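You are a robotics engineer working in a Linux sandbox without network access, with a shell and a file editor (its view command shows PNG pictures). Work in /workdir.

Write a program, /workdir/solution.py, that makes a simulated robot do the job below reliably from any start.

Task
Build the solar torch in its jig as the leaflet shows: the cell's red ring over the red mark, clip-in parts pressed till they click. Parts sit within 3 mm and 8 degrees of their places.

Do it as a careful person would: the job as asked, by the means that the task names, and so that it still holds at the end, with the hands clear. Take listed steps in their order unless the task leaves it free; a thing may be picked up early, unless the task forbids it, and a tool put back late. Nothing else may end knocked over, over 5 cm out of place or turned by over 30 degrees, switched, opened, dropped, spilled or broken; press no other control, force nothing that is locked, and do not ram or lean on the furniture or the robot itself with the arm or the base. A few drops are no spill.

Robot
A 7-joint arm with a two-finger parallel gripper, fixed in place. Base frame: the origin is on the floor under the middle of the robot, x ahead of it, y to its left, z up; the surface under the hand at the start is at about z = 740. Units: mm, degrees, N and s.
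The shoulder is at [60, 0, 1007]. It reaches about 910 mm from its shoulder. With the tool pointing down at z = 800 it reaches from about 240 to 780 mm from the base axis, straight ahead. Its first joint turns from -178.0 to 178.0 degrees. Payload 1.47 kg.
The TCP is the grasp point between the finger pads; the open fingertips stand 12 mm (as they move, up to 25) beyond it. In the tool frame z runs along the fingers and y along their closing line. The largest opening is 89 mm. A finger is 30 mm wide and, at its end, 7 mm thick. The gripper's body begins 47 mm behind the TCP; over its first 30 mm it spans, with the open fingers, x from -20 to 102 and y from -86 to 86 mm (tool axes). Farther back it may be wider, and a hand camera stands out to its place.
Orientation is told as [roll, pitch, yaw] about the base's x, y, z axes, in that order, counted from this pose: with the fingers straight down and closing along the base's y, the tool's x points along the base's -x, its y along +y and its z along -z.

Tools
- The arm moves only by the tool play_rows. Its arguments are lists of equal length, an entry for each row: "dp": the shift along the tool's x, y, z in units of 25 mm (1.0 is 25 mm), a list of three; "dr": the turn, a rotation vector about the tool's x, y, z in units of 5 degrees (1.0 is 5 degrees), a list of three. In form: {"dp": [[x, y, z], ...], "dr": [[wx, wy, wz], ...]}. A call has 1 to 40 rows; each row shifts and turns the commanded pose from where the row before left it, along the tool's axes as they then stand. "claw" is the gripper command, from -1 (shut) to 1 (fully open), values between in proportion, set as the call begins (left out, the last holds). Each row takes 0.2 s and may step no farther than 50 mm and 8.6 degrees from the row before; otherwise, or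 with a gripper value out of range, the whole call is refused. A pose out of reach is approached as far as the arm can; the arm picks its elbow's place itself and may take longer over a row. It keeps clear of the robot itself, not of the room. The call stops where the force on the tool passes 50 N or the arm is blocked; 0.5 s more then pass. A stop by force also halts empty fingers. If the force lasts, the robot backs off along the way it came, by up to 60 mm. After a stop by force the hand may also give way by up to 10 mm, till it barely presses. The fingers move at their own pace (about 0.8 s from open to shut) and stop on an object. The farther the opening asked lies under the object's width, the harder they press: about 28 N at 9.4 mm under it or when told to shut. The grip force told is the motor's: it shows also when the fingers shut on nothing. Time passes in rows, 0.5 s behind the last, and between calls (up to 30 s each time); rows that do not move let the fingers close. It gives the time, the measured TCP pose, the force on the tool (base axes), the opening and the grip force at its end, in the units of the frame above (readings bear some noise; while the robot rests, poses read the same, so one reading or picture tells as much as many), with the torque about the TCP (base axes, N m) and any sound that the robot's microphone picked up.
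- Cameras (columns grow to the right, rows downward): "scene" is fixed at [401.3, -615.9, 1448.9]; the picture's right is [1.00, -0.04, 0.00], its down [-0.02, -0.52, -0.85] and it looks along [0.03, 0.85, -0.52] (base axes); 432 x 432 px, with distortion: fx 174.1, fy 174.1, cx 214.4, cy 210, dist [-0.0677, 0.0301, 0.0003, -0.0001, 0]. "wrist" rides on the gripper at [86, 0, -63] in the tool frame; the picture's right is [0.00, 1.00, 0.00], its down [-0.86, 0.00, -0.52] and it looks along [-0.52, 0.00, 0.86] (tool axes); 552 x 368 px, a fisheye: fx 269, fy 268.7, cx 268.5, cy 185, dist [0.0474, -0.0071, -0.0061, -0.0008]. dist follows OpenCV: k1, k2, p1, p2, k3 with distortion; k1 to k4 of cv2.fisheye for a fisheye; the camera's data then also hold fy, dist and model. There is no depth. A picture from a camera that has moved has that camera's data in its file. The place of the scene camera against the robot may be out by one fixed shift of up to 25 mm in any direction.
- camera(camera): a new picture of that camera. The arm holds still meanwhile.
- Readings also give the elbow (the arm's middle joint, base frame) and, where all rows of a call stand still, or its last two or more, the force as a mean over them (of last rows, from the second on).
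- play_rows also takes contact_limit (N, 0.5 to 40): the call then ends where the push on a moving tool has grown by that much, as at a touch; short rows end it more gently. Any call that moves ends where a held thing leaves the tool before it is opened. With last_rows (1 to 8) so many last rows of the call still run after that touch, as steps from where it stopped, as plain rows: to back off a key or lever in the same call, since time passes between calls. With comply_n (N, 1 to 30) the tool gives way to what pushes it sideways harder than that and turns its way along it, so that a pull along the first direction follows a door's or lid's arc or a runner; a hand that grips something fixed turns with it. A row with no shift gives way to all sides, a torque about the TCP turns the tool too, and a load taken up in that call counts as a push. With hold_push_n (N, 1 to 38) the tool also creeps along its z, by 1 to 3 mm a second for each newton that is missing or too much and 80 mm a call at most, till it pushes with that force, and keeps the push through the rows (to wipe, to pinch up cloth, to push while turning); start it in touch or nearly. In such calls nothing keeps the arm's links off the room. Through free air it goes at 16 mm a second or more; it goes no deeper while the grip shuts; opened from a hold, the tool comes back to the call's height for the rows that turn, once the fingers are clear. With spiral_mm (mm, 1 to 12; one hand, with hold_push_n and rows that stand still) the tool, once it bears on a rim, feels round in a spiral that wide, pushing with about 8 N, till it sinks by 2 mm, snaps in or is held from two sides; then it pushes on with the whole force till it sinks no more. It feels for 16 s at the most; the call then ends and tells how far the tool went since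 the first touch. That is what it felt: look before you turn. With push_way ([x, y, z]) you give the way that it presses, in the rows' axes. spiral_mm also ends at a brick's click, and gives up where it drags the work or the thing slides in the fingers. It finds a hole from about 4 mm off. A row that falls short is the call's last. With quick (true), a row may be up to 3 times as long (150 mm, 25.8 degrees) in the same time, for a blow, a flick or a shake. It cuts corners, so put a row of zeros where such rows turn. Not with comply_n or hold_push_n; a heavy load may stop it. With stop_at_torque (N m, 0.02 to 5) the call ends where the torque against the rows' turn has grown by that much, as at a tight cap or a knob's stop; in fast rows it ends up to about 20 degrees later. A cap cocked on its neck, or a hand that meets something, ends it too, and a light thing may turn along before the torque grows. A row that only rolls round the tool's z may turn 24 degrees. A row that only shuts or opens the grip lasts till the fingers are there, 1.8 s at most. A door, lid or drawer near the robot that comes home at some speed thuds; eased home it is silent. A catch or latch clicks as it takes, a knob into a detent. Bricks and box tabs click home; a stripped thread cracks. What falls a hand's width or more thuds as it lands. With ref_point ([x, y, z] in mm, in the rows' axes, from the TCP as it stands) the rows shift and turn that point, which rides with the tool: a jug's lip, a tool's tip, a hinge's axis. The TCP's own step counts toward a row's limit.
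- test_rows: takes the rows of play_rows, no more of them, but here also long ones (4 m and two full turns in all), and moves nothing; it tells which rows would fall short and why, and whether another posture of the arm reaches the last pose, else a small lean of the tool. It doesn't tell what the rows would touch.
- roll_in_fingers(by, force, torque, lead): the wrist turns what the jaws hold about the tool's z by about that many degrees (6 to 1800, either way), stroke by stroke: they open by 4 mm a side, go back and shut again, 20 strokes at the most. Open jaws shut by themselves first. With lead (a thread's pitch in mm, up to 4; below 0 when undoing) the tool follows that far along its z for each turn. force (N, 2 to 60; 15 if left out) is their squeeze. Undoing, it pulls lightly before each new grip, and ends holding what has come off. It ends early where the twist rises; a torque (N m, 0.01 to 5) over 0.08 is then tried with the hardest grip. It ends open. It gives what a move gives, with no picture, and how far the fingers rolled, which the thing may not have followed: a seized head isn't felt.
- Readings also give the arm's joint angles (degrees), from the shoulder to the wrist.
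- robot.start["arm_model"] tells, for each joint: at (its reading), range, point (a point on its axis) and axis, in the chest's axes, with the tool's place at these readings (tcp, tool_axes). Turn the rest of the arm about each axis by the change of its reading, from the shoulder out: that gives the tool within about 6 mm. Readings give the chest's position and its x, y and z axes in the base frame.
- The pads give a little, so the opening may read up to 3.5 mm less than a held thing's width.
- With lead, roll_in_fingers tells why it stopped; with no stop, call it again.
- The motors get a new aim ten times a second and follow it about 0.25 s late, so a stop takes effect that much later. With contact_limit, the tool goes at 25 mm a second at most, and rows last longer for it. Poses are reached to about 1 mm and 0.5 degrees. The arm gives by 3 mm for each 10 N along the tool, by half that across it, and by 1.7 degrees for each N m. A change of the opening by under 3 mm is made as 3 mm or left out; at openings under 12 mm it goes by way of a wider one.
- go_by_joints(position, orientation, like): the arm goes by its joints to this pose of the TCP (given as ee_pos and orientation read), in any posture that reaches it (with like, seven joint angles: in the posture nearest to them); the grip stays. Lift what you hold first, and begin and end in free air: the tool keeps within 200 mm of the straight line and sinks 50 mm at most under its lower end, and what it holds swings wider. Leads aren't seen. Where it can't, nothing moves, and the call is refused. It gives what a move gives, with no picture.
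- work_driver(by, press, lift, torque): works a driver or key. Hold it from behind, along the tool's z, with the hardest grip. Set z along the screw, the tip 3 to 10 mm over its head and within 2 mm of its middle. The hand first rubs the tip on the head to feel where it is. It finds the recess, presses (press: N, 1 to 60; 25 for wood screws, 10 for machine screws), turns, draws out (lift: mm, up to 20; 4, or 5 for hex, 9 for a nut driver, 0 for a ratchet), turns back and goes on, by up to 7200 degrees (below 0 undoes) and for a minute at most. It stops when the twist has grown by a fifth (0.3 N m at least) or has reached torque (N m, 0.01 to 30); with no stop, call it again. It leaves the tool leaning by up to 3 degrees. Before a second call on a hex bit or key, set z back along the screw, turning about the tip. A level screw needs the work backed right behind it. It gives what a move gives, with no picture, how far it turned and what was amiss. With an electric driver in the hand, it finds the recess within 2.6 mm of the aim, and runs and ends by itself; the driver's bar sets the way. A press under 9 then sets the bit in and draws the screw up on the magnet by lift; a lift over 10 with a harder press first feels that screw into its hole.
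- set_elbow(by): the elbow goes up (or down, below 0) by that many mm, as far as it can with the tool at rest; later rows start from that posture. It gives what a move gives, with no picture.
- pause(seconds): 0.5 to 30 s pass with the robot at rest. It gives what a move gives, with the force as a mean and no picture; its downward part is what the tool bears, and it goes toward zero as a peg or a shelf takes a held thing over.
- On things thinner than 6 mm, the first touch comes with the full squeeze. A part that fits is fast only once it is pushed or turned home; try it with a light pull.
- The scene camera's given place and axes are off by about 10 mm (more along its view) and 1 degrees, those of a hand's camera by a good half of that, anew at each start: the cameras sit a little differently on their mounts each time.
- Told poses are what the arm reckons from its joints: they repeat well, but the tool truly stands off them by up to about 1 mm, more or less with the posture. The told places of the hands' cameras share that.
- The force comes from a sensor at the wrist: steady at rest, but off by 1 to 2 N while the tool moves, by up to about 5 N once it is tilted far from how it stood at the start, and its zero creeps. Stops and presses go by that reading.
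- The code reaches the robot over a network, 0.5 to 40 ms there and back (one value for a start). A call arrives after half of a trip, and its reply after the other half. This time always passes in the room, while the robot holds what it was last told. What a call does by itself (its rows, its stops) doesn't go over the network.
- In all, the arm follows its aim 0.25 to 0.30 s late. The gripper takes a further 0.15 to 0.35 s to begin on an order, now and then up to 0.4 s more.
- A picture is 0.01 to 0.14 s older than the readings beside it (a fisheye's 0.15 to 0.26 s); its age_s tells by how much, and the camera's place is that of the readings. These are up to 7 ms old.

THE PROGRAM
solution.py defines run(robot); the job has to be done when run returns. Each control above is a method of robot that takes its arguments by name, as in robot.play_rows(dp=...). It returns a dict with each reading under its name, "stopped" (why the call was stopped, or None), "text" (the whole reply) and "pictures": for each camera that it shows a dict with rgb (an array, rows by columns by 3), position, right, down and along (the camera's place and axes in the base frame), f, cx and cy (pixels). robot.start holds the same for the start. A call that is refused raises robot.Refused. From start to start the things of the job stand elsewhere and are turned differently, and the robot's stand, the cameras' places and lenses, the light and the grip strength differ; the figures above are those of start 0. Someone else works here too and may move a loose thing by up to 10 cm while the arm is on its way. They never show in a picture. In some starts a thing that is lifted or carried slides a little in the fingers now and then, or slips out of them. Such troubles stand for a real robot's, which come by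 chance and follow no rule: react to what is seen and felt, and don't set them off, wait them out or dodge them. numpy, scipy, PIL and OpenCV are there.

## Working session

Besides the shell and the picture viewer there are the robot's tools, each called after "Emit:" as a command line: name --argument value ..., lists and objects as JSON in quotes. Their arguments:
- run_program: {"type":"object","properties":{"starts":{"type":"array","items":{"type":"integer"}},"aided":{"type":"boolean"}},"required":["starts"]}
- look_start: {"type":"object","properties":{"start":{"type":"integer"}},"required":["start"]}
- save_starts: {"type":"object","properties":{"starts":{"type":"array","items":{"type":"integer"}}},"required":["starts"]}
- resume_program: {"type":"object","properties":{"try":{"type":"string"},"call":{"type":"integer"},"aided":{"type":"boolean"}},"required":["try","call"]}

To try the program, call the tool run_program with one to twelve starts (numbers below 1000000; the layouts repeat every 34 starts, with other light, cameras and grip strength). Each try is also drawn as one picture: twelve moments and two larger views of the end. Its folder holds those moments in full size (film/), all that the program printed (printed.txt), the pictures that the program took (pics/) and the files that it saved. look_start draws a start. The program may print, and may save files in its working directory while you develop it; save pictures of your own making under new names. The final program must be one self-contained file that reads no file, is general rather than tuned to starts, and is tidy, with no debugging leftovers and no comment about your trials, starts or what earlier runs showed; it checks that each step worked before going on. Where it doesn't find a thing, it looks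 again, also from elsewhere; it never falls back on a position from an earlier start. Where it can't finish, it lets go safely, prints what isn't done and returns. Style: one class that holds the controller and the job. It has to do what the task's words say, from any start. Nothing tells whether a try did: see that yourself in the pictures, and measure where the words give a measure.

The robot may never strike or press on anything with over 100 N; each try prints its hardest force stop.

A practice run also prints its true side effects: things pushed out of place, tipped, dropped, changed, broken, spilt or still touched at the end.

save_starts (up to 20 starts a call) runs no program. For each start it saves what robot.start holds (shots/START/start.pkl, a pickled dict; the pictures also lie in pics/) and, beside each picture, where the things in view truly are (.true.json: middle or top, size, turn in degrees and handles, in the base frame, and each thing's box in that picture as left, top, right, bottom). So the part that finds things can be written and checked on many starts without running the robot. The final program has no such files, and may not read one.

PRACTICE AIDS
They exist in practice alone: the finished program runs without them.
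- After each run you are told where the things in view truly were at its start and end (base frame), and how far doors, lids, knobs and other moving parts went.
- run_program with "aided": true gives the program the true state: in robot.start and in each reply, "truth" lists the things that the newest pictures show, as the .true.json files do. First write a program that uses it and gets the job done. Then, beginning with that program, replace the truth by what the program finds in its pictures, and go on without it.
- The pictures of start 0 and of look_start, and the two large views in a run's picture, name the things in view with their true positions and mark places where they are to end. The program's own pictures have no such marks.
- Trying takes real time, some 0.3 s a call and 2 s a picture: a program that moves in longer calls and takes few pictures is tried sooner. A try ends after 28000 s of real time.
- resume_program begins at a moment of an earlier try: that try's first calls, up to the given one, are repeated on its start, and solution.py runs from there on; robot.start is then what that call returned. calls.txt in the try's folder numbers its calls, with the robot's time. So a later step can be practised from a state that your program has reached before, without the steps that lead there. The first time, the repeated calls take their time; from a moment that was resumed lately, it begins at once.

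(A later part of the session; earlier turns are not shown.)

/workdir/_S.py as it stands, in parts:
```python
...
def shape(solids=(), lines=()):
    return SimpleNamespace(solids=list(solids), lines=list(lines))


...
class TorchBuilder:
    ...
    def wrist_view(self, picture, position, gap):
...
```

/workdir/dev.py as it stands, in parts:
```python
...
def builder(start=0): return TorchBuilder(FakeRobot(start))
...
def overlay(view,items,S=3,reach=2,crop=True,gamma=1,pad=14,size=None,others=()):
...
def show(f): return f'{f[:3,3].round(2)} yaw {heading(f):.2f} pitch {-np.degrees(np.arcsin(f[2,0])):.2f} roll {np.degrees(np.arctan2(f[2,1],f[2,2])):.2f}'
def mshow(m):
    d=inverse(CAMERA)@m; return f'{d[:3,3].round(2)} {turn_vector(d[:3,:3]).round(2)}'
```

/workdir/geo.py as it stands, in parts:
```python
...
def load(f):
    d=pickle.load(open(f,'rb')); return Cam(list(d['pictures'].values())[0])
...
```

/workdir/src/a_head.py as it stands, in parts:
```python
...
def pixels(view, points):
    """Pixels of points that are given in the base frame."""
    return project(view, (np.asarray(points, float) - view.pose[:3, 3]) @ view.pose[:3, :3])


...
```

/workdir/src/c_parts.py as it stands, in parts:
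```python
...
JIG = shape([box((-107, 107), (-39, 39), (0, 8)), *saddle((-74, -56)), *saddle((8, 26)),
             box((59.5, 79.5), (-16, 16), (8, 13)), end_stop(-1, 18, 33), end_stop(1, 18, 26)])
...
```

View /workdir/start0/pics/000_scene.png

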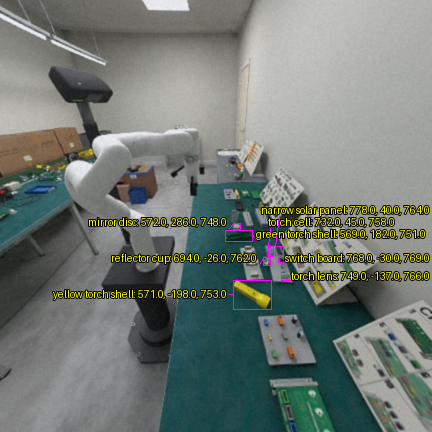

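```bash
cd /workdir && cat mont.py && cat >> dev.py <<'EOF'
def loadlog(run):
    d=pickle.load(open(run+'/log.pkl','rb')); b=builder(0)
    for k,v in d['state'].items(): setattr(b,k,v)
    vs=[]
    for l in d['log']:
        v=b.wrist_view(l['pic'],l['pos'],l['gap']); v.tag=l['tag']; v.truth={t['name']:t for t in l['truth'] or []}; v.t=l['t']; vs.append(v)
    return b,vs
def raw(v,gamma=1): return (255*(v.rgb/255)**gamma).astype(np.uint8)[...,::-1].copy()
def grid(ims,cols,name):
    h=max(i.shape[0] for i in ims); w=max(i.shape[1] for i in ims); rows=(len(ims)+cols-1)//cols
    out=np.zeros((rows*h,cols*w,3),np.uint8)
    for k,i in enumerate(ims):
        out[k//cols*h:k//cols*h+i.shape[0],k%cols*w:k%cols*w+i.shape[1]]=i
    cv2.imwrite('/workdir/v/'+name+'.png',out); return out.shape
EOF
python3 -c "
from dev import *
b,vs=loadlog('runs/010_start0')
print(grid([raw(vs[i]) for i in (10,12,13,14,15,18)],2,'a'))
for n,t in b.truth.items():
    if 'torch' in n or n in('reflector cup','push button','switch board','narrow solar panel'): print(t)
"
```

```text
import sys,cv2,numpy as np
def mont(files,out,cols,scale=1.0,interp=cv2.INTER_CUBIC):
    ims=[cv2.imread(f) if isinstance(f,str) else f for f in files]
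    ims=[cv2.resize(i,None,fx=scale,fy=scale,interpolation=interp) for i in ims]
    h=max(i.shape[0] for i in ims);w=max(i.shape[1] for i in ims)
    rows=(len(ims)+cols-1)//cols
    M=np.zeros((rows*h,cols*w,3),np.uint8)
    for k,i in enumerate(ims):
        M[k//cols*h:k//cols*h+i.shape[0],k%cols*w:k%cols*w+i.shape[1]]=i
    cv2.imwrite(out,M)
if __name__=='__main__':
    mont(sys.argv[4:],sys.argv[1],int(sys.argv[2]),float(sys.argv[3]))
(1104, 1104, 3)
{'name': 'green torch shell', 'centre': [569.0, 182.0, 751.0], 'size': [166.0, 54.0, 30.0], 'yaw': 8.0, 'tilt': 4, 'foot_top_z': [731.0, 772.0]}
{'name': 'switch board', 'centre': [768.0, -30.0, 769.0], 'size': [31.0, 27.0, 14.0], 'yaw': -96.0, 'tilt': 0, 'foot_top_z': [762.0, 777.0]}
{'name': 'reflector cup', 'centre': [694.0, -26.0, 762.0], 'size': [27.0, 46.0, 46.0], 'yaw': -161.0, 'tilt': 27, 'foot_top_z': [731.0, 793.0]}
{'name': 'torch lens', 'centre': [749.0, -137.0, 766.0], 'size': [3.0, 46.0, 46.0], 'yaw': -96.0, 'tilt': 0, 'foot_top_z': [743.0, 789.0]}
{'name': 'torch cell', 'centre': [732.0, 45.0, 758.0], 'size': [65.0, 18.0, 18.0], 'yaw': 84.0, 'tilt': 11, 'foot_top_z': [747.0, 769.0]}
{'name': 'yellow torch shell', 'centre': [571.0, -198.0, 753.0], 'size': [166.0, 54.0, 26.0], 'yaw': -38.0, 'tilt': 0, 'foot_top_z': [740.0, 766.0]}
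{'name': 'narrow solar panel', 'centre': [778.0, 40.0, 764.0], 'size': [64.0, 26.0, 3.0], 'yaw': -96.0, 'tilt': 0, 'foot_top_z': [762.0, 765.0]}
{'name': 'push button', 'centre': [613.0, 20.0, 753.0], 'size': [13.0, 13.0, 10.0], 'yaw': 174.0, 'tilt': 0, 'foot_top_z': [748.0, 758.0]}
{'name': 'torch parts holder', 'centre': [748.0, -33.0, 759.0], 'size': [240.0, 90.0, 38.0], 'yaw': -96.0, 'tilt': 0, 'foot_top_z': [740.0, 779.0]}
{'name': 'torch leaflet', 'centre': [927.0, -52.0, 873.0], 'size': [420.0, 193.0, 265.0], 'yaw': -88.0, 'tilt': 0, 'foot_top_z': [740.0, 1005.0]}
```

View /workdir/v/a.png

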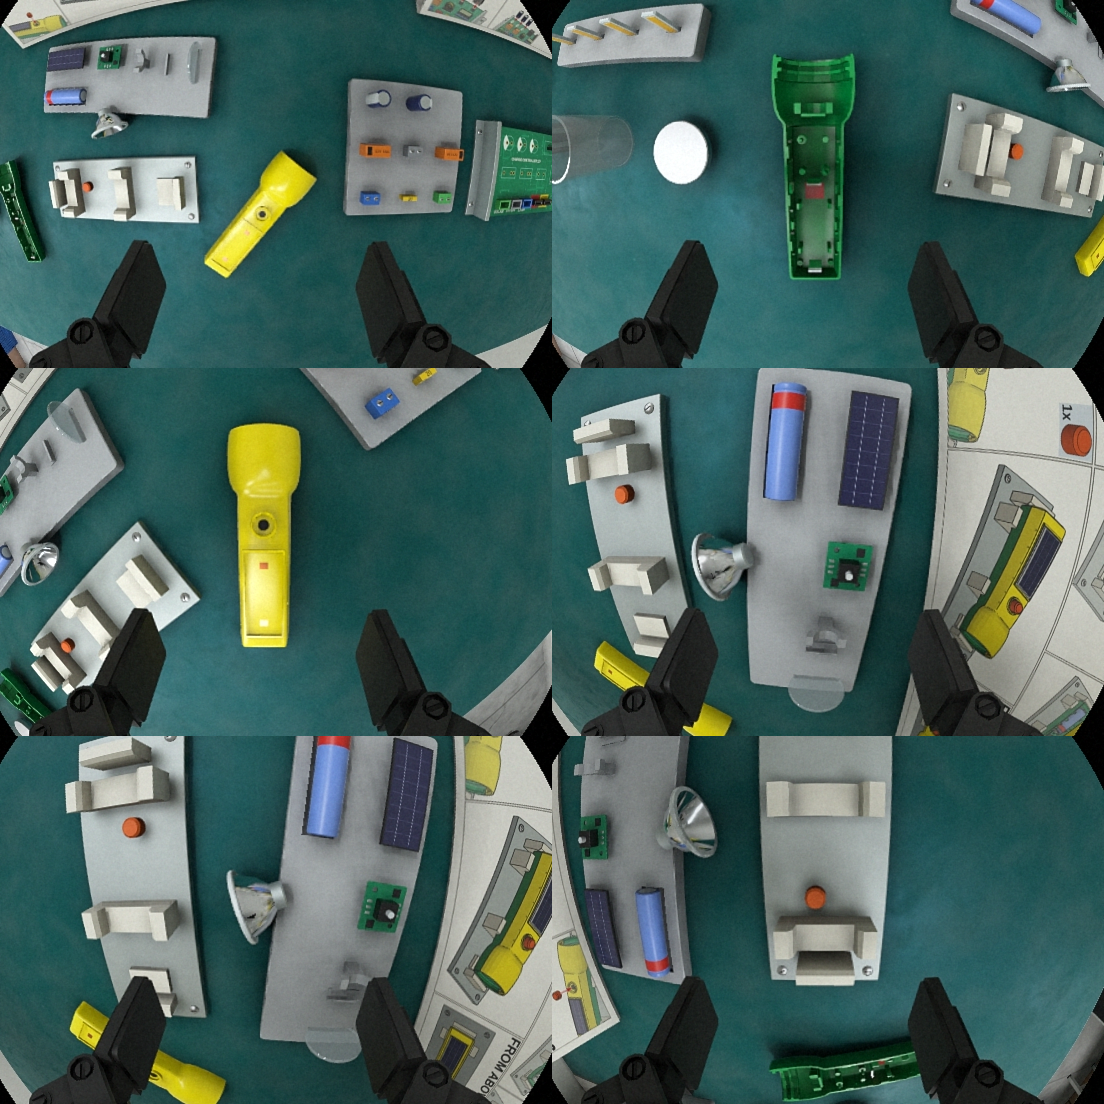

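Emit:
run_program --starts '[2,3,5,9,14,18,19,22,25,26,27,30]' --aided true

```text
start 2: the program ran to its end; ended at 76 s after 51 calls; force stops 0; side effects: none; picture: runs/011_start2/film.png
truly, at the start (base frame, mm): green torch shell middle [264.0, -471.0, 751.0], turned -86.0 degrees; switch board middle [83.0, -681.0, 769.0], turned 178.0 degrees; reflector cup middle [105.0, -503.0, 761.0], turned -94.0 degrees; torch lens middle [-26.0, -668.0, 766.0], turned 178.0 degrees; torch cell middle [155.0, -640.0, 758.0], turned -2.0 degrees; yellow torch shell middle [-123.0, -462.0, 753.0], turned -98.0 degrees; narrow solar panel middle [153.0, -686.0, 764.0], turned 178.0 degrees; push button middle [135.0, -585.0, 745.0], turned -160.0 degrees; blue terminal block middle [-229.0, -502.0, 755.0], turned 180.0 degrees; relay middle [-230.0, -557.0, 761.0], turned 180.0 degrees; yellow fuse middle [-279.0, -502.0, 755.0], turned 180.0 degrees; capacitor middle [-230.0, -612.0, 765.0], turned -180.0 degrees; grey terminal block middle [-279.0, -557.0, 755.0], turned 180.0 degrees; green terminal block middle [-330.0, -502.0, 755.0], turned 0.0 degrees; component holder middle [-280.0, -557.0, 746.0], turned -180.0 degrees; capacitor middle [-280.0, -612.0, 765.0], turned 0.0 degrees
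truly, at the end (base frame, mm): green torch shell middle [264.0, -471.0, 751.0], turned -86.0 degrees; switch board middle [83.0, -681.0, 769.0], turned 178.0 degrees; reflector cup middle [105.0, -503.0, 761.0], turned -94.0 degrees; torch lens middle [-26.0, -668.0, 766.0], turned 178.0 degrees; torch cell middle [155.0, -640.0, 758.0], turned -2.0 degrees; yellow torch shell middle [-123.0, -462.0, 753.0], turned -98.0 degrees; narrow solar panel middle [153.0, -686.0, 764.0], turned 178.0 degrees; push button middle [135.0, -585.0, 745.0], turned -160.0 degrees; torch parts holder middle [79.0, -661.0, 759.0], turned 178.0 degrees; torch leaflet middle [51.0, -839.0, 873.0], turned 177.0 degrees; mirror disc middle [386.0, -472.0, 748.0], turned -180.0 degrees; thumb bolt middle [401.0, -673.0, 814.0], turned -180.0 degrees; light bar middle [446.0, -567.0, 769.0], turned -180.0 degrees; thumb bolt middle [453.0, -673.0, 814.0], turned -180.0 degrees; light bar holder middle [467.0, -567.0, 749.0], turned -180.0 degrees; lantern globe middle [468.0, -472.0, 777.0], turned 180.0 degrees

start 3: the program ran to its end; ended at 78 s after 51 calls; force stops 0; side effects: none; picture: runs/011_start3/film.png
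truly, at the start (base frame, mm): green torch shell middle [384.0, -478.0, 751.0], turned -86.0 degrees; switch board middle [169.0, -634.0, 769.0], turned 178.0 degrees; reflector cup middle [194.0, -448.0, 753.0], turned 4.0 degrees; torch cell middle [240.0, -591.0, 758.0], turned -2.0 degrees; yellow torch shell middle [-30.0, -625.0, 753.0], turned -75.0 degrees; narrow solar panel middle [238.0, -638.0, 764.0], turned 178.0 degrees; push button middle [109.0, -542.0, 753.0], turned -78.0 degrees; lantern globe middle [568.0, -472.0, 777.0], turned 180.0 degrees; mirror disc middle [486.0, -472.0, 748.0], turned -180.0 degrees
truly, at the end (base frame, mm): green torch shell middle [384.0, -478.0, 751.0], turned -86.0 degrees; switch board middle [169.0, -634.0, 769.0], turned 178.0 degrees; reflector cup middle [194.0, -448.0, 753.0], turned 4.0 degrees; torch lens middle [60.0, -622.0, 766.0], turned 178.0 degrees; torch cell middle [240.0, -591.0, 758.0], turned -2.0 degrees; yellow torch shell middle [-30.0, -625.0, 753.0], turned -75.0 degrees; narrow solar panel middle [238.0, -638.0, 764.0], turned 178.0 degrees; push button middle [109.0, -542.0, 753.0], turned -78.0 degrees; torch parts holder middle [164.0, -613.0, 759.0], turned 178.0 degrees; blue terminal block middle [-129.0, -502.0, 755.0], turned 180.0 degrees; relay middle [-130.0, -557.0, 761.0], turned 180.0 degrees; capacitor middle [-130.0, -612.0, 765.0], turned -180.0 degrees; yellow fuse middle [-179.0, -502.0, 755.0], turned 180.0 degrees; grey terminal block middle [-179.0, -557.0, 755.0], turned 180.0 degrees; component holder middle [-180.0, -557.0, 746.0], turned -180.0 degrees; torch leaflet middle [80.0, -824.0, 873.0], turned 180.0 degrees

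start 5: the program ran to its end; ended at 80 s after 51 calls; force stops 0; side effects: none; picture: runs/011_start5/film.png
truly, at the start (base frame, mm): green torch shell middle [654.0, 245.0, 751.0], turned 3.0 degrees; switch board middle [700.0, 72.0, 769.0], turned -92.0 degrees; reflector cup middle [633.0, 320.0, 753.0], turned -168.0 degrees; torch lens middle [689.0, -37.0, 766.0], turned -92.0 degrees; torch cell middle [658.0, 143.0, 758.0], turned 88.0 degrees; yellow torch shell middle [652.0, -127.0, 753.0], turned -177.0 degrees; narrow solar panel middle [704.0, 142.0, 764.0], turned -92.0 degrees; push button middle [715.0, -14.0, 759.0], turned -49.0 degrees; blue terminal block middle [552.0, -229.0, 755.0], turned -90.0 degrees; yellow fuse middle [552.0, -279.0, 755.0], turned -90.0 degrees; relay middle [607.0, -230.0, 761.0], turned -90.0 degrees; green terminal block middle [552.0, -330.0, 755.0], turned 90.0 degrees; grey terminal block middle [607.0, -279.0, 755.0], turned -90.0 degrees; component holder middle [607.0, -280.0, 746.0], turned -90.0 degrees; relay middle [607.0, -330.0, 761.0], turned 90.0 degrees; capacitor middle [662.0, -230.0, 765.0], turned -90.0 degrees
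truly, at the end (base frame, mm): green torch shell middle [654.0, 245.0, 751.0], turned 3.0 degrees; switch board middle [700.0, 72.0, 769.0], turned -92.0 degrees; reflector cup middle [633.0, 320.0, 753.0], turned -168.0 degrees; torch lens middle [689.0, -37.0, 766.0], turned -92.0 degrees; torch cell middle [658.0, 143.0, 758.0], turned 88.0 degrees; yellow torch shell middle [652.0, -127.0, 753.0], turned -177.0 degrees; narrow solar panel middle [704.0, 142.0, 764.0], turned -92.0 degrees; push button middle [715.0, -14.0, 759.0], turned -49.0 degrees; torch parts holder middle [680.0, 67.0, 759.0], turned -92.0 degrees; capacitor middle [662.0, -230.0, 765.0], turned -90.0 degrees; torch leaflet middle [876.0, 120.0, 873.0], turned -92.0 degrees; relay middle [607.0, -230.0, 761.0], turned -90.0 degrees; capacitor middle [662.0, -280.0, 765.0], turned 90.0 degrees; grey terminal block middle [607.0, -279.0, 755.0], turned -90.0 degrees; component holder middle [607.0, -280.0, 746.0], turned -90.0 degrees; relay middle [607.0, -330.0, 761.0], turned 90.0 degrees

start 9: the program ran to its end; ended at 79 s after 51 calls; force stops 0; side effects: none; picture: runs/011_start9/film.png
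truly, at the start (base frame, mm): green torch shell middle [628.0, 264.0, 751.0], turned 5.0 degrees; switch board middle [689.0, 81.0, 769.0], turned -84.0 degrees; reflector cup middle [604.0, 28.0, 760.0], turned -180.0 degrees; torch lens middle [692.0, -28.0, 766.0], turned -84.0 degrees; torch cell middle [638.0, 146.0, 758.0], turned 96.0 degrees; yellow torch shell middle [544.0, -119.0, 753.0], turned -17.0 degrees; narrow solar panel middle [684.0, 151.0, 764.0], turned -84.0 degrees; push button middle [678.0, 325.0, 745.0], turned -50.0 degrees; mirror disc middle [522.0, 386.0, 748.0], turned -90.0 degrees; lantern globe middle [522.0, 468.0, 777.0], turned -90.0 degrees; light bar middle [617.0, 405.0, 769.0], turned -90.0 degrees; light bar middle [617.0, 447.0, 769.0], turned -90.0 degrees; thumb bolt middle [723.0, 402.0, 814.0], turned -90.0 degrees; light bar middle [617.0, 489.0, 769.0], turned -90.0 degrees; thumb bolt middle [723.0, 454.0, 814.0], turned -90.0 degrees; light bar holder middle [617.0, 468.0, 749.0], turned -90.0 degrees
truly, at the end (base frame, mm): green torch shell middle [628.0, 264.0, 751.0], turned 5.0 degrees; switch board middle [689.0, 81.0, 769.0], turned -84.0 degrees; reflector cup middle [604.0, 28.0, 760.0], turned -180.0 degrees; torch lens middle [692.0, -28.0, 766.0], turned -84.0 degrees; torch cell middle [638.0, 146.0, 758.0], turned 96.0 degrees; yellow torch shell middle [544.0, -119.0, 753.0], turned -17.0 degrees; narrow solar panel middle [684.0, 151.0, 764.0], turned -84.0 degrees; push button middle [678.0, 325.0, 745.0], turned -50.0 degrees; light bar middle [617.0, 405.0, 769.0], turned -90.0 degrees; thumb bolt middle [723.0, 402.0, 814.0], turned -90.0 degrees; light bar middle [617.0, 447.0,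 769.0], turned -90.0 degrees; mirror disc middle [522.0, 386.0, 748.0], turned -90.0 degrees; thumb bolt middle [723.0, 454.0, 814.0], turned -90.0 degrees; light bar holder middle [617.0, 468.0, 749.0], turned -90.0 degrees; light bar middle [617.0, 489.0, 769.0], turned -90.0 degrees; bolt holder middle [722.0, 478.0, 756.0], turned -90.0 degrees

start 14: the program ran to its end; ended at 78 s after 51 calls; force stops 0; side effects: none; picture: runs/011_start14/film.png
truly, at the start (base frame, mm): green torch shell middle [332.0, -490.0, 751.0], turned -73.0 degrees; switch board middle [115.0, -674.0, 769.0], turned 174.0 degrees; reflector cup middle [79.0, -518.0, 761.0], turned -5.0 degrees; torch lens middle [7.0, -655.0, 766.0], turned 174.0 degrees; torch cell middle [189.0, -637.0, 758.0], turned -6.0 degrees; yellow torch shell middle [-87.0, -593.0, 753.0], turned 90.0 degrees; narrow solar panel middle [184.0, -683.0, 764.0], turned 174.0 degrees; push button middle [34.0, -622.0, 759.0], turned -153.0 degrees; mirror disc middle [436.0, -472.0, 748.0], turned -180.0 degrees; lantern globe middle [518.0, -472.0, 777.0], turned 180.0 degrees; light bar middle [454.0, -567.0, 769.0], turned -180.0 degrees; thumb bolt middle [451.0, -673.0, 814.0], turned -180.0 degrees; light bar middle [496.0, -567.0, 769.0], turned -180.0 degrees; thumb bolt middle [503.0, -673.0, 814.0], turned -180.0 degrees; light bar middle [538.0, -567.0, 769.0], turned -180.0 degrees; light bar holder middle [517.0, -567.0, 749.0], turned -180.0 degrees
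truly, at the end (base frame, mm): green torch shell middle [332.0, -490.0, 751.0], turned -73.0 degrees; switch board middle [115.0, -674.0, 769.0], turned 174.0 degrees; reflector cup middle [79.0, -518.0, 761.0], turned -5.0 degrees; torch lens middle [7.0, -655.0, 766.0], turned 174.0 degrees; torch cell middle [189.0, -637.0, 758.0], turned -6.0 degrees; yellow torch shell middle [-87.0, -593.0, 753.0], turned 90.0 degrees; narrow solar panel middle [184.0, -683.0, 764.0], turned 174.0 degrees; push button middle [34.0, -622.0, 759.0], turned -153.0 degrees; torch parts holder middle [112.0, -653.0, 759.0], turned 174.0 degrees; capacitor middle [-180.0, -612.0, 765.0], turned -180.0 degrees; relay middle [-180.0, -557.0, 761.0], turned 180.0 degrees; torch leaflet middle [105.0, -837.0, 873.0], turned -177.0 degrees; capacitor middle [-230.0, -612.0, 765.0], turned 0.0 degrees; grey terminal block middle [-229.0, -557.0, 755.0], turned 180.0 degrees; component holder middle [-230.0, -557.0, 746.0], turned -180.0 degrees; relay middle [-280.0, -557.0, 761.0], turned 0.0 degrees

start 18: the program ran to its end; ended at 78 s after 51 calls; force stops 0; side effects: none; picture: runs/011_start18/film.png
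truly, at the start (base frame, mm): green torch shell middle [534.0, 248.0, 751.0], turned -3.0 degrees; switch board middle [697.0, 74.0, 769.0], turned -87.0 degrees; reflector cup middle [567.0, 105.0, 761.0], turned -110.0 degrees; torch lens middle [693.0, -35.0, 766.0], turned -87.0 degrees; torch cell middle [649.0, 142.0, 758.0], turned 93.0 degrees; yellow torch shell middle [521.0, -119.0, 753.0], turned -17.0 degrees; narrow solar panel middle [696.0, 144.0, 764.0], turned -87.0 degrees; mirror disc middle [522.0, 386.0, 748.0], turned -90.0 degrees; lantern globe middle [522.0, 468.0, 777.0], turned -90.0 degrees; light bar middle [617.0, 405.0, 769.0], turned -90.0 degrees; light bar middle [617.0, 447.0, 769.0], turned -90.0 degrees; thumb bolt middle [723.0, 402.0, 814.0], turned -90.0 degrees; lamp core middle [522.0, 543.0, 759.0], turned -82.0 degrees
truly, at the end (base frame, mm): green torch shell middle [534.0, 248.0, 751.0], turned -3.0 degrees; switch board middle [697.0, 74.0, 769.0], turned -87.0 degrees; reflector cup middle [567.0, 105.0, 761.0], turned -110.0 degrees; torch lens middle [693.0, -35.0, 766.0], turned -87.0 degrees; torch cell middle [649.0, 142.0, 758.0], turned 93.0 degrees; yellow torch shell middle [521.0, -119.0, 753.0], turned -17.0 degrees; narrow solar panel middle [696.0, 144.0, 764.0], turned -87.0 degrees; push button middle [679.0, 301.0, 745.0], turned -151.0 degrees; light bar middle [617.0, 405.0, 769.0], turned -90.0 degrees; thumb bolt middle [723.0, 402.0, 814.0], turned -90.0 degrees; light bar middle [617.0, 447.0, 769.0], turned -90.0 degrees; mirror disc middle [522.0, 386.0, 748.0], turned -90.0 degrees; thumb bolt middle [723.0, 454.0, 814.0], turned -90.0 degrees; light bar holder middle [617.0, 468.0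, 749.0], turned -90.0 degrees; bolt holder middle [722.0, 478.0, 756.0], turned -90.0 degrees; light bar middle [617.0, 489.0, 769.0], turned -90.0 degrees

start 19: the program ran to its end; ended at 78 s after 51 calls; force stops 0; side effects: none; picture: runs/011_start19/film.png
truly, at the start (base frame, mm): green torch shell middle [551.0, 391.0, 751.0], turned 16.0 degrees; switch board middle [701.0, 178.0, 769.0], turned -90.0 degrees; reflector cup middle [560.0, -51.0, 753.0], turned -116.0 degrees; torch lens middle [694.0, 68.0, 766.0], turned -90.0 degrees; torch cell middle [657.0, 247.0, 758.0], turned 90.0 degrees; yellow torch shell middle [607.0, 6.0, 753.0], turned 3.0 degrees; narrow solar panel middle [703.0, 248.0, 764.0], turned -90.0 degrees; push button middle [593.0, 101.0, 753.0], turned -150.0 degrees; torch parts holder middle [681.0, 172.0, 759.0], turned -90.0 degrees; blue terminal block middle [552.0, -129.0, 755.0], turned -90.0 degrees; relay middle [607.0, -129.0, 761.0], turned -90.0 degrees; yellow fuse middle [552.0, -179.0, 755.0], turned -90.0 degrees; capacitor middle [662.0, -129.0, 765.0], turned -90.0 degrees; grey terminal block middle [607.0, -179.0, 755.0], turned -90.0 degrees; component holder middle [607.0, -179.0, 746.0], turned -90.0 degrees; mirror disc middle [522.0, 486.0, 748.0], turned -90.0 degrees
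truly, at the end (base frame, mm): green torch shell middle [551.0, 391.0, 751.0], turned 16.0 degrees; switch board middle [701.0, 178.0, 769.0], turned -90.0 degrees; reflector cup middle [560.0, -51.0, 753.0], turned -116.0 degrees; torch lens middle [694.0, 68.0, 766.0], turned -90.0 degrees; torch cell middle [657.0, 247.0, 758.0], turned 90.0 degrees; yellow torch shell middle [607.0, 6.0, 753.0], turned 3.0 degrees; narrow solar panel middle [703.0, 248.0, 764.0], turned -90.0 degrees; push button middle [593.0, 101.0, 753.0], turned -150.0 degrees; torch parts holder middle [681.0, 172.0, 759.0], turned -90.0 degrees; blue terminal block middle [552.0, -129.0, 755.0], turned -90.0 degrees; relay middle [607.0, -129.0, 761.0], turned -90.0 degrees; capacitor middle [662.0, -129.0, 765.0], turned -90.0 degrees; yellow fuse middle [552.0, -179.0, 755.0], turned -90.0 degrees; grey terminal block middle [607.0, -179.0, 755.0], turned -90.0 degrees; component holder middle [607.0, -179.0, 746.0], turned -90.0 degrees; capacitor middle [662.0, -179.0, 765.0], turned 90.0 degrees

start 22: the program ran to its end; ended at 79 s after 51 calls; force stops 0; side effects: none; picture: runs/011_start22/film.png
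truly, at the start (base frame, mm): green torch shell middle [607.0, 341.0, 751.0], turned 14.0 degrees; switch board middle [756.0, 133.0, 769.0], turned -88.0 degrees; reflector cup middle [671.0, 84.0, 757.0], turned 154.0 degrees; torch lens middle [751.0, 24.0, 766.0], turned -88.0 degrees; torch cell middle [710.0, 202.0, 758.0], turned 92.0 degrees; yellow torch shell middle [584.0, -44.0, 753.0], turned 1.0 degrees; narrow solar panel middle [756.0, 203.0, 764.0], turned -88.0 degrees; mirror disc middle [572.0, 436.0, 748.0], turned -90.0 degrees; torch parts holder middle [736.0, 128.0, 759.0], turned -88.0 degrees
truly, at the end (base frame, mm): green torch shell middle [607.0, 341.0, 751.0], turned 14.0 degrees; switch board middle [756.0, 133.0, 769.0], turned -88.0 degrees; reflector cup middle [671.0, 84.0, 757.0], turned 154.0 degrees; torch lens middle [751.0, 24.0, 766.0], turned -88.0 degrees; torch cell middle [710.0, 202.0, 758.0], turned 92.0 degrees; yellow torch shell middle [584.0, -44.0, 753.0], turned 1.0 degrees; narrow solar panel middle [756.0, 203.0, 764.0], turned -88.0 degrees; push button middle [713.0, -77.0, 745.0], turned -71.0 degrees; capacitor middle [712.0, -179.0, 765.0], turned -90.0 degrees; relay middle [657.0, -179.0, 761.0], turned -90.0 degrees; blue terminal block middle [602.0, -179.0, 755.0], turned -90.0 degrees; capacitor middle [712.0, -229.0, 765.0], turned 90.0 degrees; grey terminal block middle [657.0, -229.0, 755.0], turned -90.0 degrees; component holder middle [657.0, -229.0, 746.0], turned -90.0 degrees; yellow fuse middle [602.0, -229.0, 755.0], turned -90.0 degrees; relay middle [657.0, -279.0, 761.0], turned 90.0 degrees

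start 25: the program ran to its end; ended at 79 s after 51 calls; force stops 0; side effects: none; picture: runs/011_start25/film.png
truly, at the start (base frame, mm): green torch shell middle [620.0, 406.0, 751.0], turned -5.0 degrees; switch board middle [741.0, 183.0, 769.0], turned -91.0 degrees; reflector cup middle [589.0, 209.0, 761.0], turned 22.0 degrees; torch lens middle [731.0, 74.0, 766.0], turned -91.0 degrees; torch cell middle [697.0, 254.0, 758.0], turned 89.0 degrees; yellow torch shell middle [692.0, -25.0, 753.0], turned -21.0 degrees; narrow solar panel middle [744.0, 253.0, 764.0], turned -91.0 degrees; mirror disc middle [572.0, 486.0, 748.0], turned -90.0 degrees; lantern globe middle [572.0, 568.0, 777.0], turned -90.0 degrees; light bar middle [667.0, 505.0, 769.0], turned -90.0 degrees
truly, at the end (base frame, mm): green torch shell middle [620.0, 406.0, 751.0], turned -5.0 degrees; switch board middle [741.0, 183.0, 769.0], turned -91.0 degrees; reflector cup middle [589.0, 209.0, 761.0], turned 22.0 degrees; torch lens middle [731.0, 74.0, 766.0], turned -91.0 degrees; torch cell middle [697.0, 254.0, 758.0], turned 89.0 degrees; yellow torch shell middle [692.0, -25.0, 753.0], turned -21.0 degrees; narrow solar panel middle [744.0, 253.0, 764.0], turned -91.0 degrees; push button middle [790.0, 148.0, 745.0], turned 5.0 degrees; torch parts holder middle [720.0, 178.0, 759.0], turned -91.0 degrees; torch leaflet middle [933.0, 157.0, 873.0], turned -90.0 degrees; capacitor middle [712.0, -129.0, 765.0], turned -90.0 degrees; relay middle [657.0, -129.0, 761.0], turned -90.0 degrees; capacitor middle [712.0, -179.0, 765.0], turned 90.0 degrees; grey terminal block middle [657.0, -179.0, 755.0], turned -90.0 degrees; component holder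 middle [657.0, -179.0, 746.0], turned -90.0 degrees; thumb bolt middle [773.0, 502.0, 814.0], turned -90.0 degrees

start 26: the program ran to its end; ended at 81 s after 51 calls; force stops 0; side effects: none; picture: runs/011_start26/film.png
truly, at the start (base frame, mm): green torch shell middle [322.0, -548.0, 751.0], turned -101.0 degrees; switch board middle [69.0, -695.0, 769.0], turned -180.0 degrees; reflector cup middle [72.0, -463.0, 759.0], turned 86.0 degrees; torch lens middle [-40.0, -688.0, 766.0], turned -180.0 degrees; torch cell middle [139.0, -650.0, 758.0], turned 0.0 degrees; yellow torch shell middle [-69.0, -415.0, 753.0], turned 57.0 degrees; narrow solar panel middle [139.0, -696.0, 764.0], turned -180.0 degrees; push button middle [12.0, -642.0, 759.0], turned 104.0 degrees; mirror disc middle [436.0, -472.0, 748.0], turned -180.0 degrees; lantern globe middle [518.0, -472.0, 777.0], turned 180.0 degrees; light bar middle [454.0, -567.0, 769.0], turned -180.0 degrees; light bar middle [496.0, -567.0, 769.0], turned -180.0 degrees; lamp core middle [593.0, -472.0, 759.0], turned -172.0 degrees; light bar middle [538.0, -567.0, 769.0], turned -180.0 degrees; light bar holder middle [517.0, -567.0, 749.0], turned -180.0 degrees; thumb bolt middle [451.0, -673.0, 814.0], turned -180.0 degrees
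truly, at the end (base frame, mm): green torch shell middle [322.0, -548.0, 751.0], turned -101.0 degrees; switch board middle [69.0, -695.0, 769.0], turned -180.0 degrees; reflector cup middle [72.0, -463.0, 759.0], turned 86.0 degrees; torch lens middle [-40.0, -688.0, 766.0], turned -180.0 degrees; torch cell middle [139.0, -650.0, 758.0], turned 0.0 degrees; yellow torch shell middle [-69.0, -415.0, 753.0], turned 57.0 degrees; narrow solar panel middle [139.0, -696.0, 764.0], turned -180.0 degrees; push button middle [12.0, -642.0, 759.0], turned 104.0 degrees; torch parts holder middle [64.0, -675.0, 759.0], turned -180.0 degrees; capacitor middle [-180.0, -612.0, 765.0], turned -180.0 degrees; relay middle [-180.0, -557.0, 761.0], turned 180.0 degrees; capacitor middle [-230.0, -612.0, 765.0], turned 0.0 degrees; torch leaflet middle [128.0, -841.0, 873.0], turned 180.0 degrees; grey terminal block middle [-229.0, -557.0, 755.0], turned 180.0 degrees; component holder middle [-230.0, -557.0, 746.0], turned -180.0 degrees; relay middle [-280.0, -557.0, 761.0], turned 0.0 degrees

start 27: the program ran to its end; ended at 79 s after 51 calls; force stops 0; side effects: none; picture: runs/011_start27/film.png
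truly, at the start (base frame, mm): green torch shell middle [607.0, 302.0, 751.0], turned -9.0 degrees; switch board middle [692.0, 123.0, 769.0], turned -86.0 degrees; reflector cup middle [629.0, 7.0, 762.0], turned -179.0 degrees; torch cell middle [643.0, 189.0, 758.0], turned 94.0 degrees; yellow torch shell middle [625.0, -101.0, 753.0], turned 0.0 degrees; narrow solar panel middle [689.0, 192.0, 764.0], turned -86.0 degrees; yellow fuse middle [552.0, -229.0, 755.0], turned -90.0 degrees; blue terminal block middle [552.0, -179.0, 755.0], turned -90.0 degrees; green terminal block middle [552.0, -280.0, 755.0], turned 90.0 degrees; relay middle [607.0, -180.0, 761.0], turned -90.0 degrees; grey terminal block middle [607.0, -229.0, 755.0], turned -90.0 degrees; relay middle [607.0, -280.0, 761.0], turned 90.0 degrees; component holder middle [607.0, -230.0, 746.0], turned -90.0 degrees; capacitor middle [662.0, -180.0, 765.0], turned -90.0 degrees; capacitor middle [662.0, -230.0, 765.0], turned 90.0 degrees
truly, at the end (base frame, mm): green torch shell middle [607.0, 302.0, 751.0], turned -9.0 degrees; switch board middle [692.0, 123.0, 769.0], turned -86.0 degrees; reflector cup middle [629.0, 7.0, 762.0], turned -179.0 degrees; torch lens middle [692.0, 13.0, 766.0], turned -86.0 degrees; torch cell middle [643.0, 189.0, 758.0], turned 94.0 degrees; yellow torch shell middle [625.0, -101.0, 753.0], turned 0.0 degrees; narrow solar panel middle [689.0, 192.0, 764.0], turned -86.0 degrees; push button middle [756.0, 31.0, 745.0], turned 13.0 degrees; torch parts holder middle [672.0, 116.0, 759.0], turned -86.0 degrees; torch leaflet middle [891.0, 127.0, 873.0], turned -90.0 degrees; capacitor middle [662.0, -180.0, 765.0], turned -90.0 degrees; relay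 middle [607.0, -180.0, 761.0], turned -90.0 degrees; capacitor middle [662.0, -230.0, 765.0], turned 90.0 degrees; blue terminal block middle [552.0, -179.0, 755.0], turned -90.0 degrees; grey terminal block middle [607.0, -229.0, 755.0], turned -90.0 degrees; component holder middle [607.0, -230.0, 746.0], turned -90.0 degrees

start 30: the program ran to its end; ended at 79 s after 51 calls; force stops 0; side effects: none; picture: runs/011_start30/film.png
truly, at the start (base frame, mm): green torch shell middle [592.0, 262.0, 751.0], turned -2.0 degrees; switch board middle [717.0, 83.0, 769.0], turned -90.0 degrees; reflector cup middle [552.0, 100.0, 761.0], turned -87.0 degrees; torch lens middle [709.0, -26.0, 766.0], turned -90.0 degrees; torch cell middle [673.0, 153.0, 758.0], turned 90.0 degrees; yellow torch shell middle [540.0, -103.0, 753.0], turned 8.0 degrees; narrow solar panel middle [719.0, 153.0, 764.0], turned -90.0 degrees; push button middle [712.0, -136.0, 745.0], turned -39.0 degrees; mirror disc middle [522.0, 386.0, 748.0], turned -90.0 degrees; lantern globe middle [522.0, 468.0, 777.0], turned -90.0 degrees; light bar middle [617.0, 404.0, 769.0], turned -90.0 degrees; thumb bolt middle [723.0, 401.0, 814.0], turned -90.0 degrees; light bar middle [617.0, 446.0, 769.0], turned -90.0 degrees; thumb bolt middle [723.0, 453.0, 814.0], turned -90.0 degrees; light bar middle [617.0, 488.0, 769.0], turned -90.0 degrees; lamp core middle [522.0, 543.0, 759.0], turned -82.0 degrees
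truly, at the end (base frame, mm): green torch shell middle [592.0, 262.0, 751.0], turned -2.0 degrees; switch board middle [717.0, 83.0, 769.0], turned -90.0 degrees; reflector cup middle [552.0, 100.0, 761.0], turned -87.0 degrees; torch lens middle [709.0, -26.0, 766.0], turned -90.0 degrees; torch cell middle [673.0, 153.0, 758.0], turned 90.0 degrees; yellow torch shell middle [540.0, -103.0, 753.0], turned 8.0 degrees; narrow solar panel middle [719.0, 153.0, 764.0], turned -90.0 degrees; push button middle [712.0, -136.0, 745.0], turned -39.0 degrees; capacitor middle [662.0, -230.0, 765.0], turned -90.0 degrees; relay middle [607.0, -230.0, 761.0], turned -90.0 degrees; capacitor middle [662.0, -280.0, 765.0], turned 90.0 degrees; grey terminal block middle [607.0, -279.0, 755.0], turned -90.0 degrees; blue terminal block middle [552.0, -229.0, 755.0], turned -90.0 degrees; component holder middle [607.0, -280.0, 746.0], turned -90.0 degrees; yellow fuse middle [552.0, -279.0, 755.0], turned -90.0 degrees; relay middle [607.0, -330.0, 761.0], turned 90.0 degrees
```

```bash
cd /workdir && python3 -c "
from dev import *
ims=[]
for r in sorted(glob.glob('runs/01[01]_*')):
    b,vs=loadlog(r)
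    print(r,mshow(b.mount),show(b.jig),b.truth['torch parts holder']['yaw'], b.truth['reflector cup']['tilt'])
    v=[v for v in vs if v.tag=='reflector cup'][0]
    c=pixels(v,b.truth['reflector cup']['centre']).astype(int)
    im=raw(v); im=cv2.copyMakeBorder(im,100,100,100,100,0)[c[1]+20:c[1]+180,c[0]:c[0]+200]
    ims.append(cv2.resize(im,None,fx=1.4,fy=1.4,interpolation=cv2.INTER_CUBIC))
grid(ims,5,'a')
"
```

```text
runs/010_start0 [ 5.16 -0.55 -1.34] [-0.23 -0.5   0.27] [607.36 -20.25 740.56] yaw -90.05 pitch -0.00 roll 0.00 -96.0 27
runs/010_start1 [-5.29  4.15  4.67] [0.18 0.1  0.31] [ 127.77 -507.17  740.87] yaw 179.71 pitch -0.00 roll 0.00 180.0 32
runs/010_start33 [ 1.04 -4.96 -1.65] [-0.12 -0.05  0.15] [557.    78.51 742.35] yaw -89.95 pitch -0.00 roll 0.00 -90.0 46
runs/011_start14 [ 1.53  3.81 -2.77] [-0.54 -0.23  0.67] [ 128.24 -507.65  741.49] yaw 179.80 pitch -0.00 roll 0.00 174.0 146
runs/011_start18 [-4.69 -3.91  2.22] [0.32 0.26 0.33] [556.7   78.27 740.98] yaw -89.95 pitch -0.00 roll 0.00 -87.0 48
runs/011_start19 [ 4.82 -2.7   0.36] [-0.24  0.08  0.57] [556.89 177.91 740.73] yaw -90.35 pitch -0.00 roll 0.00 -90.0 32
runs/011_start2 [ 1.3   2.24 16.63] [-0.03  0.33 -0.12] [  77.86 -507.04  741.01] yaw 179.86 pitch -0.00 roll 0.00 178.0 38
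runs/011_start22 [-1.35 -3.17  3.32] [-0.37  0.52 -0.03] [607.87 128.06 740.91] yaw -90.16 pitch -0.00 roll 0.00 -88.0 99
runs/011_start25 [-4.66  0.35  0.93] [0.1  0.21 0.43] [607.28 178.55 740.93] yaw -90.14 pitch -0.00 roll 0.00 -91.0 99
runs/011_start26 [ 1.89 -2.65  0.36] [-0.04  0.09  0.09] [ 128.53 -506.36  740.88] yaw 179.71 pitch -0.00 roll 0.00 -180.0 17
runs/011_start27 [-2.71 -2.38 -4.77] [ 0.31 -0.08  0.38] [558.14 127.79 740.75] yaw -90.10 pitch -0.00 roll 0.00 -86.0 8
runs/011_start3 [-5.43  0.67 -2.19] [-0.23 -0.65  0.2 ] [ 177.42 -507.    740.63] yaw 179.72 pitch -0.00 roll 0.00 178.0 33
runs/011_start30 [-12.19  -0.3    5.85] [-0.41 -0.13  0.21] [557.48  77.8  741.02] yaw -90.05 pitch -0.00 roll 0.00 -90.0 34
runs/011_start5 [ 4.67 -2.68  5.27] [0.61 0.55 0.38] [555.74  77.67 742.17] yaw -89.94 pitch -0.00 roll 0.00 -92.0 32
runs/011_start9 [ 0.79 -1.38  7.55] [-0.12  0.52 -0.42] [556.45  78.67 740.07] yaw -89.41 pitch -0.00 roll 0.00 -84.0 85
```

View /workdir/v/a.png

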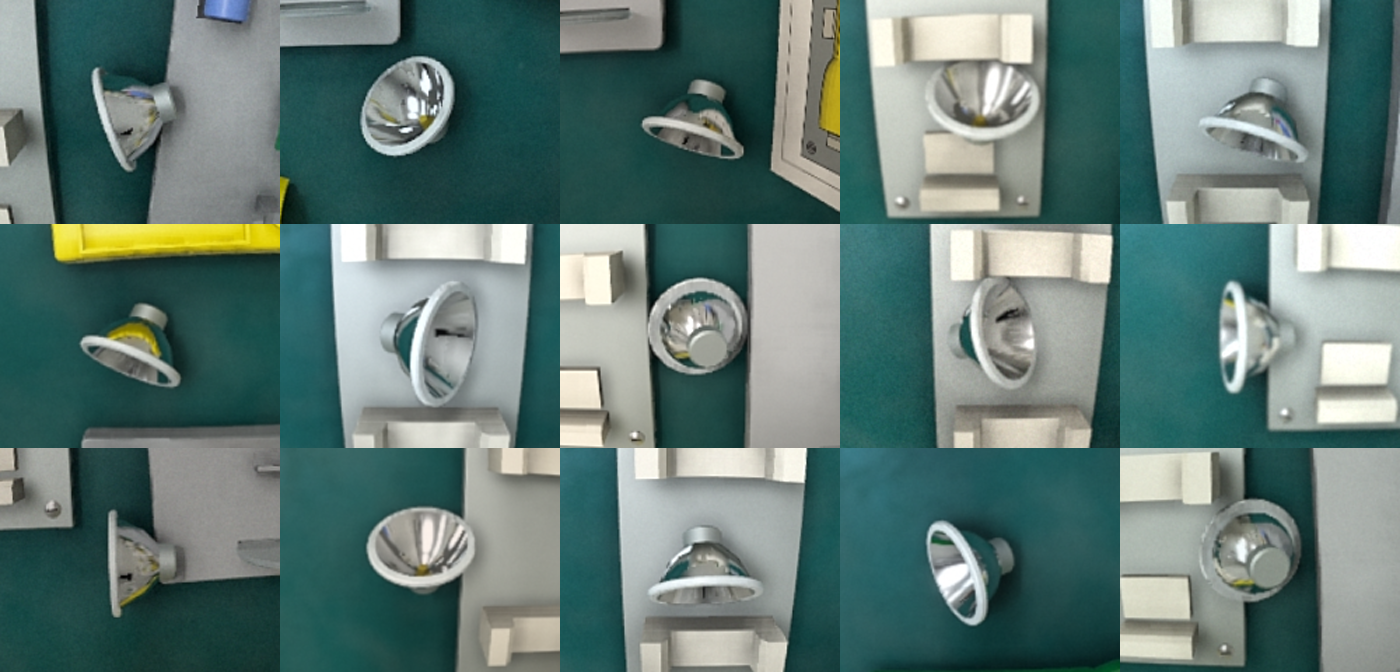

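```bash
cd /workdir && python3 -c "
from dev import *
b,vs=loadlog('runs/011_start5')
ims=[overlay(vs[i],[(JIG,b.jig)],S=3,size=(700,480)) for i in (1,3,4,6)]
print(grid(ims,2,'a'))
"
```

```text
(960, 1400, 3)
```

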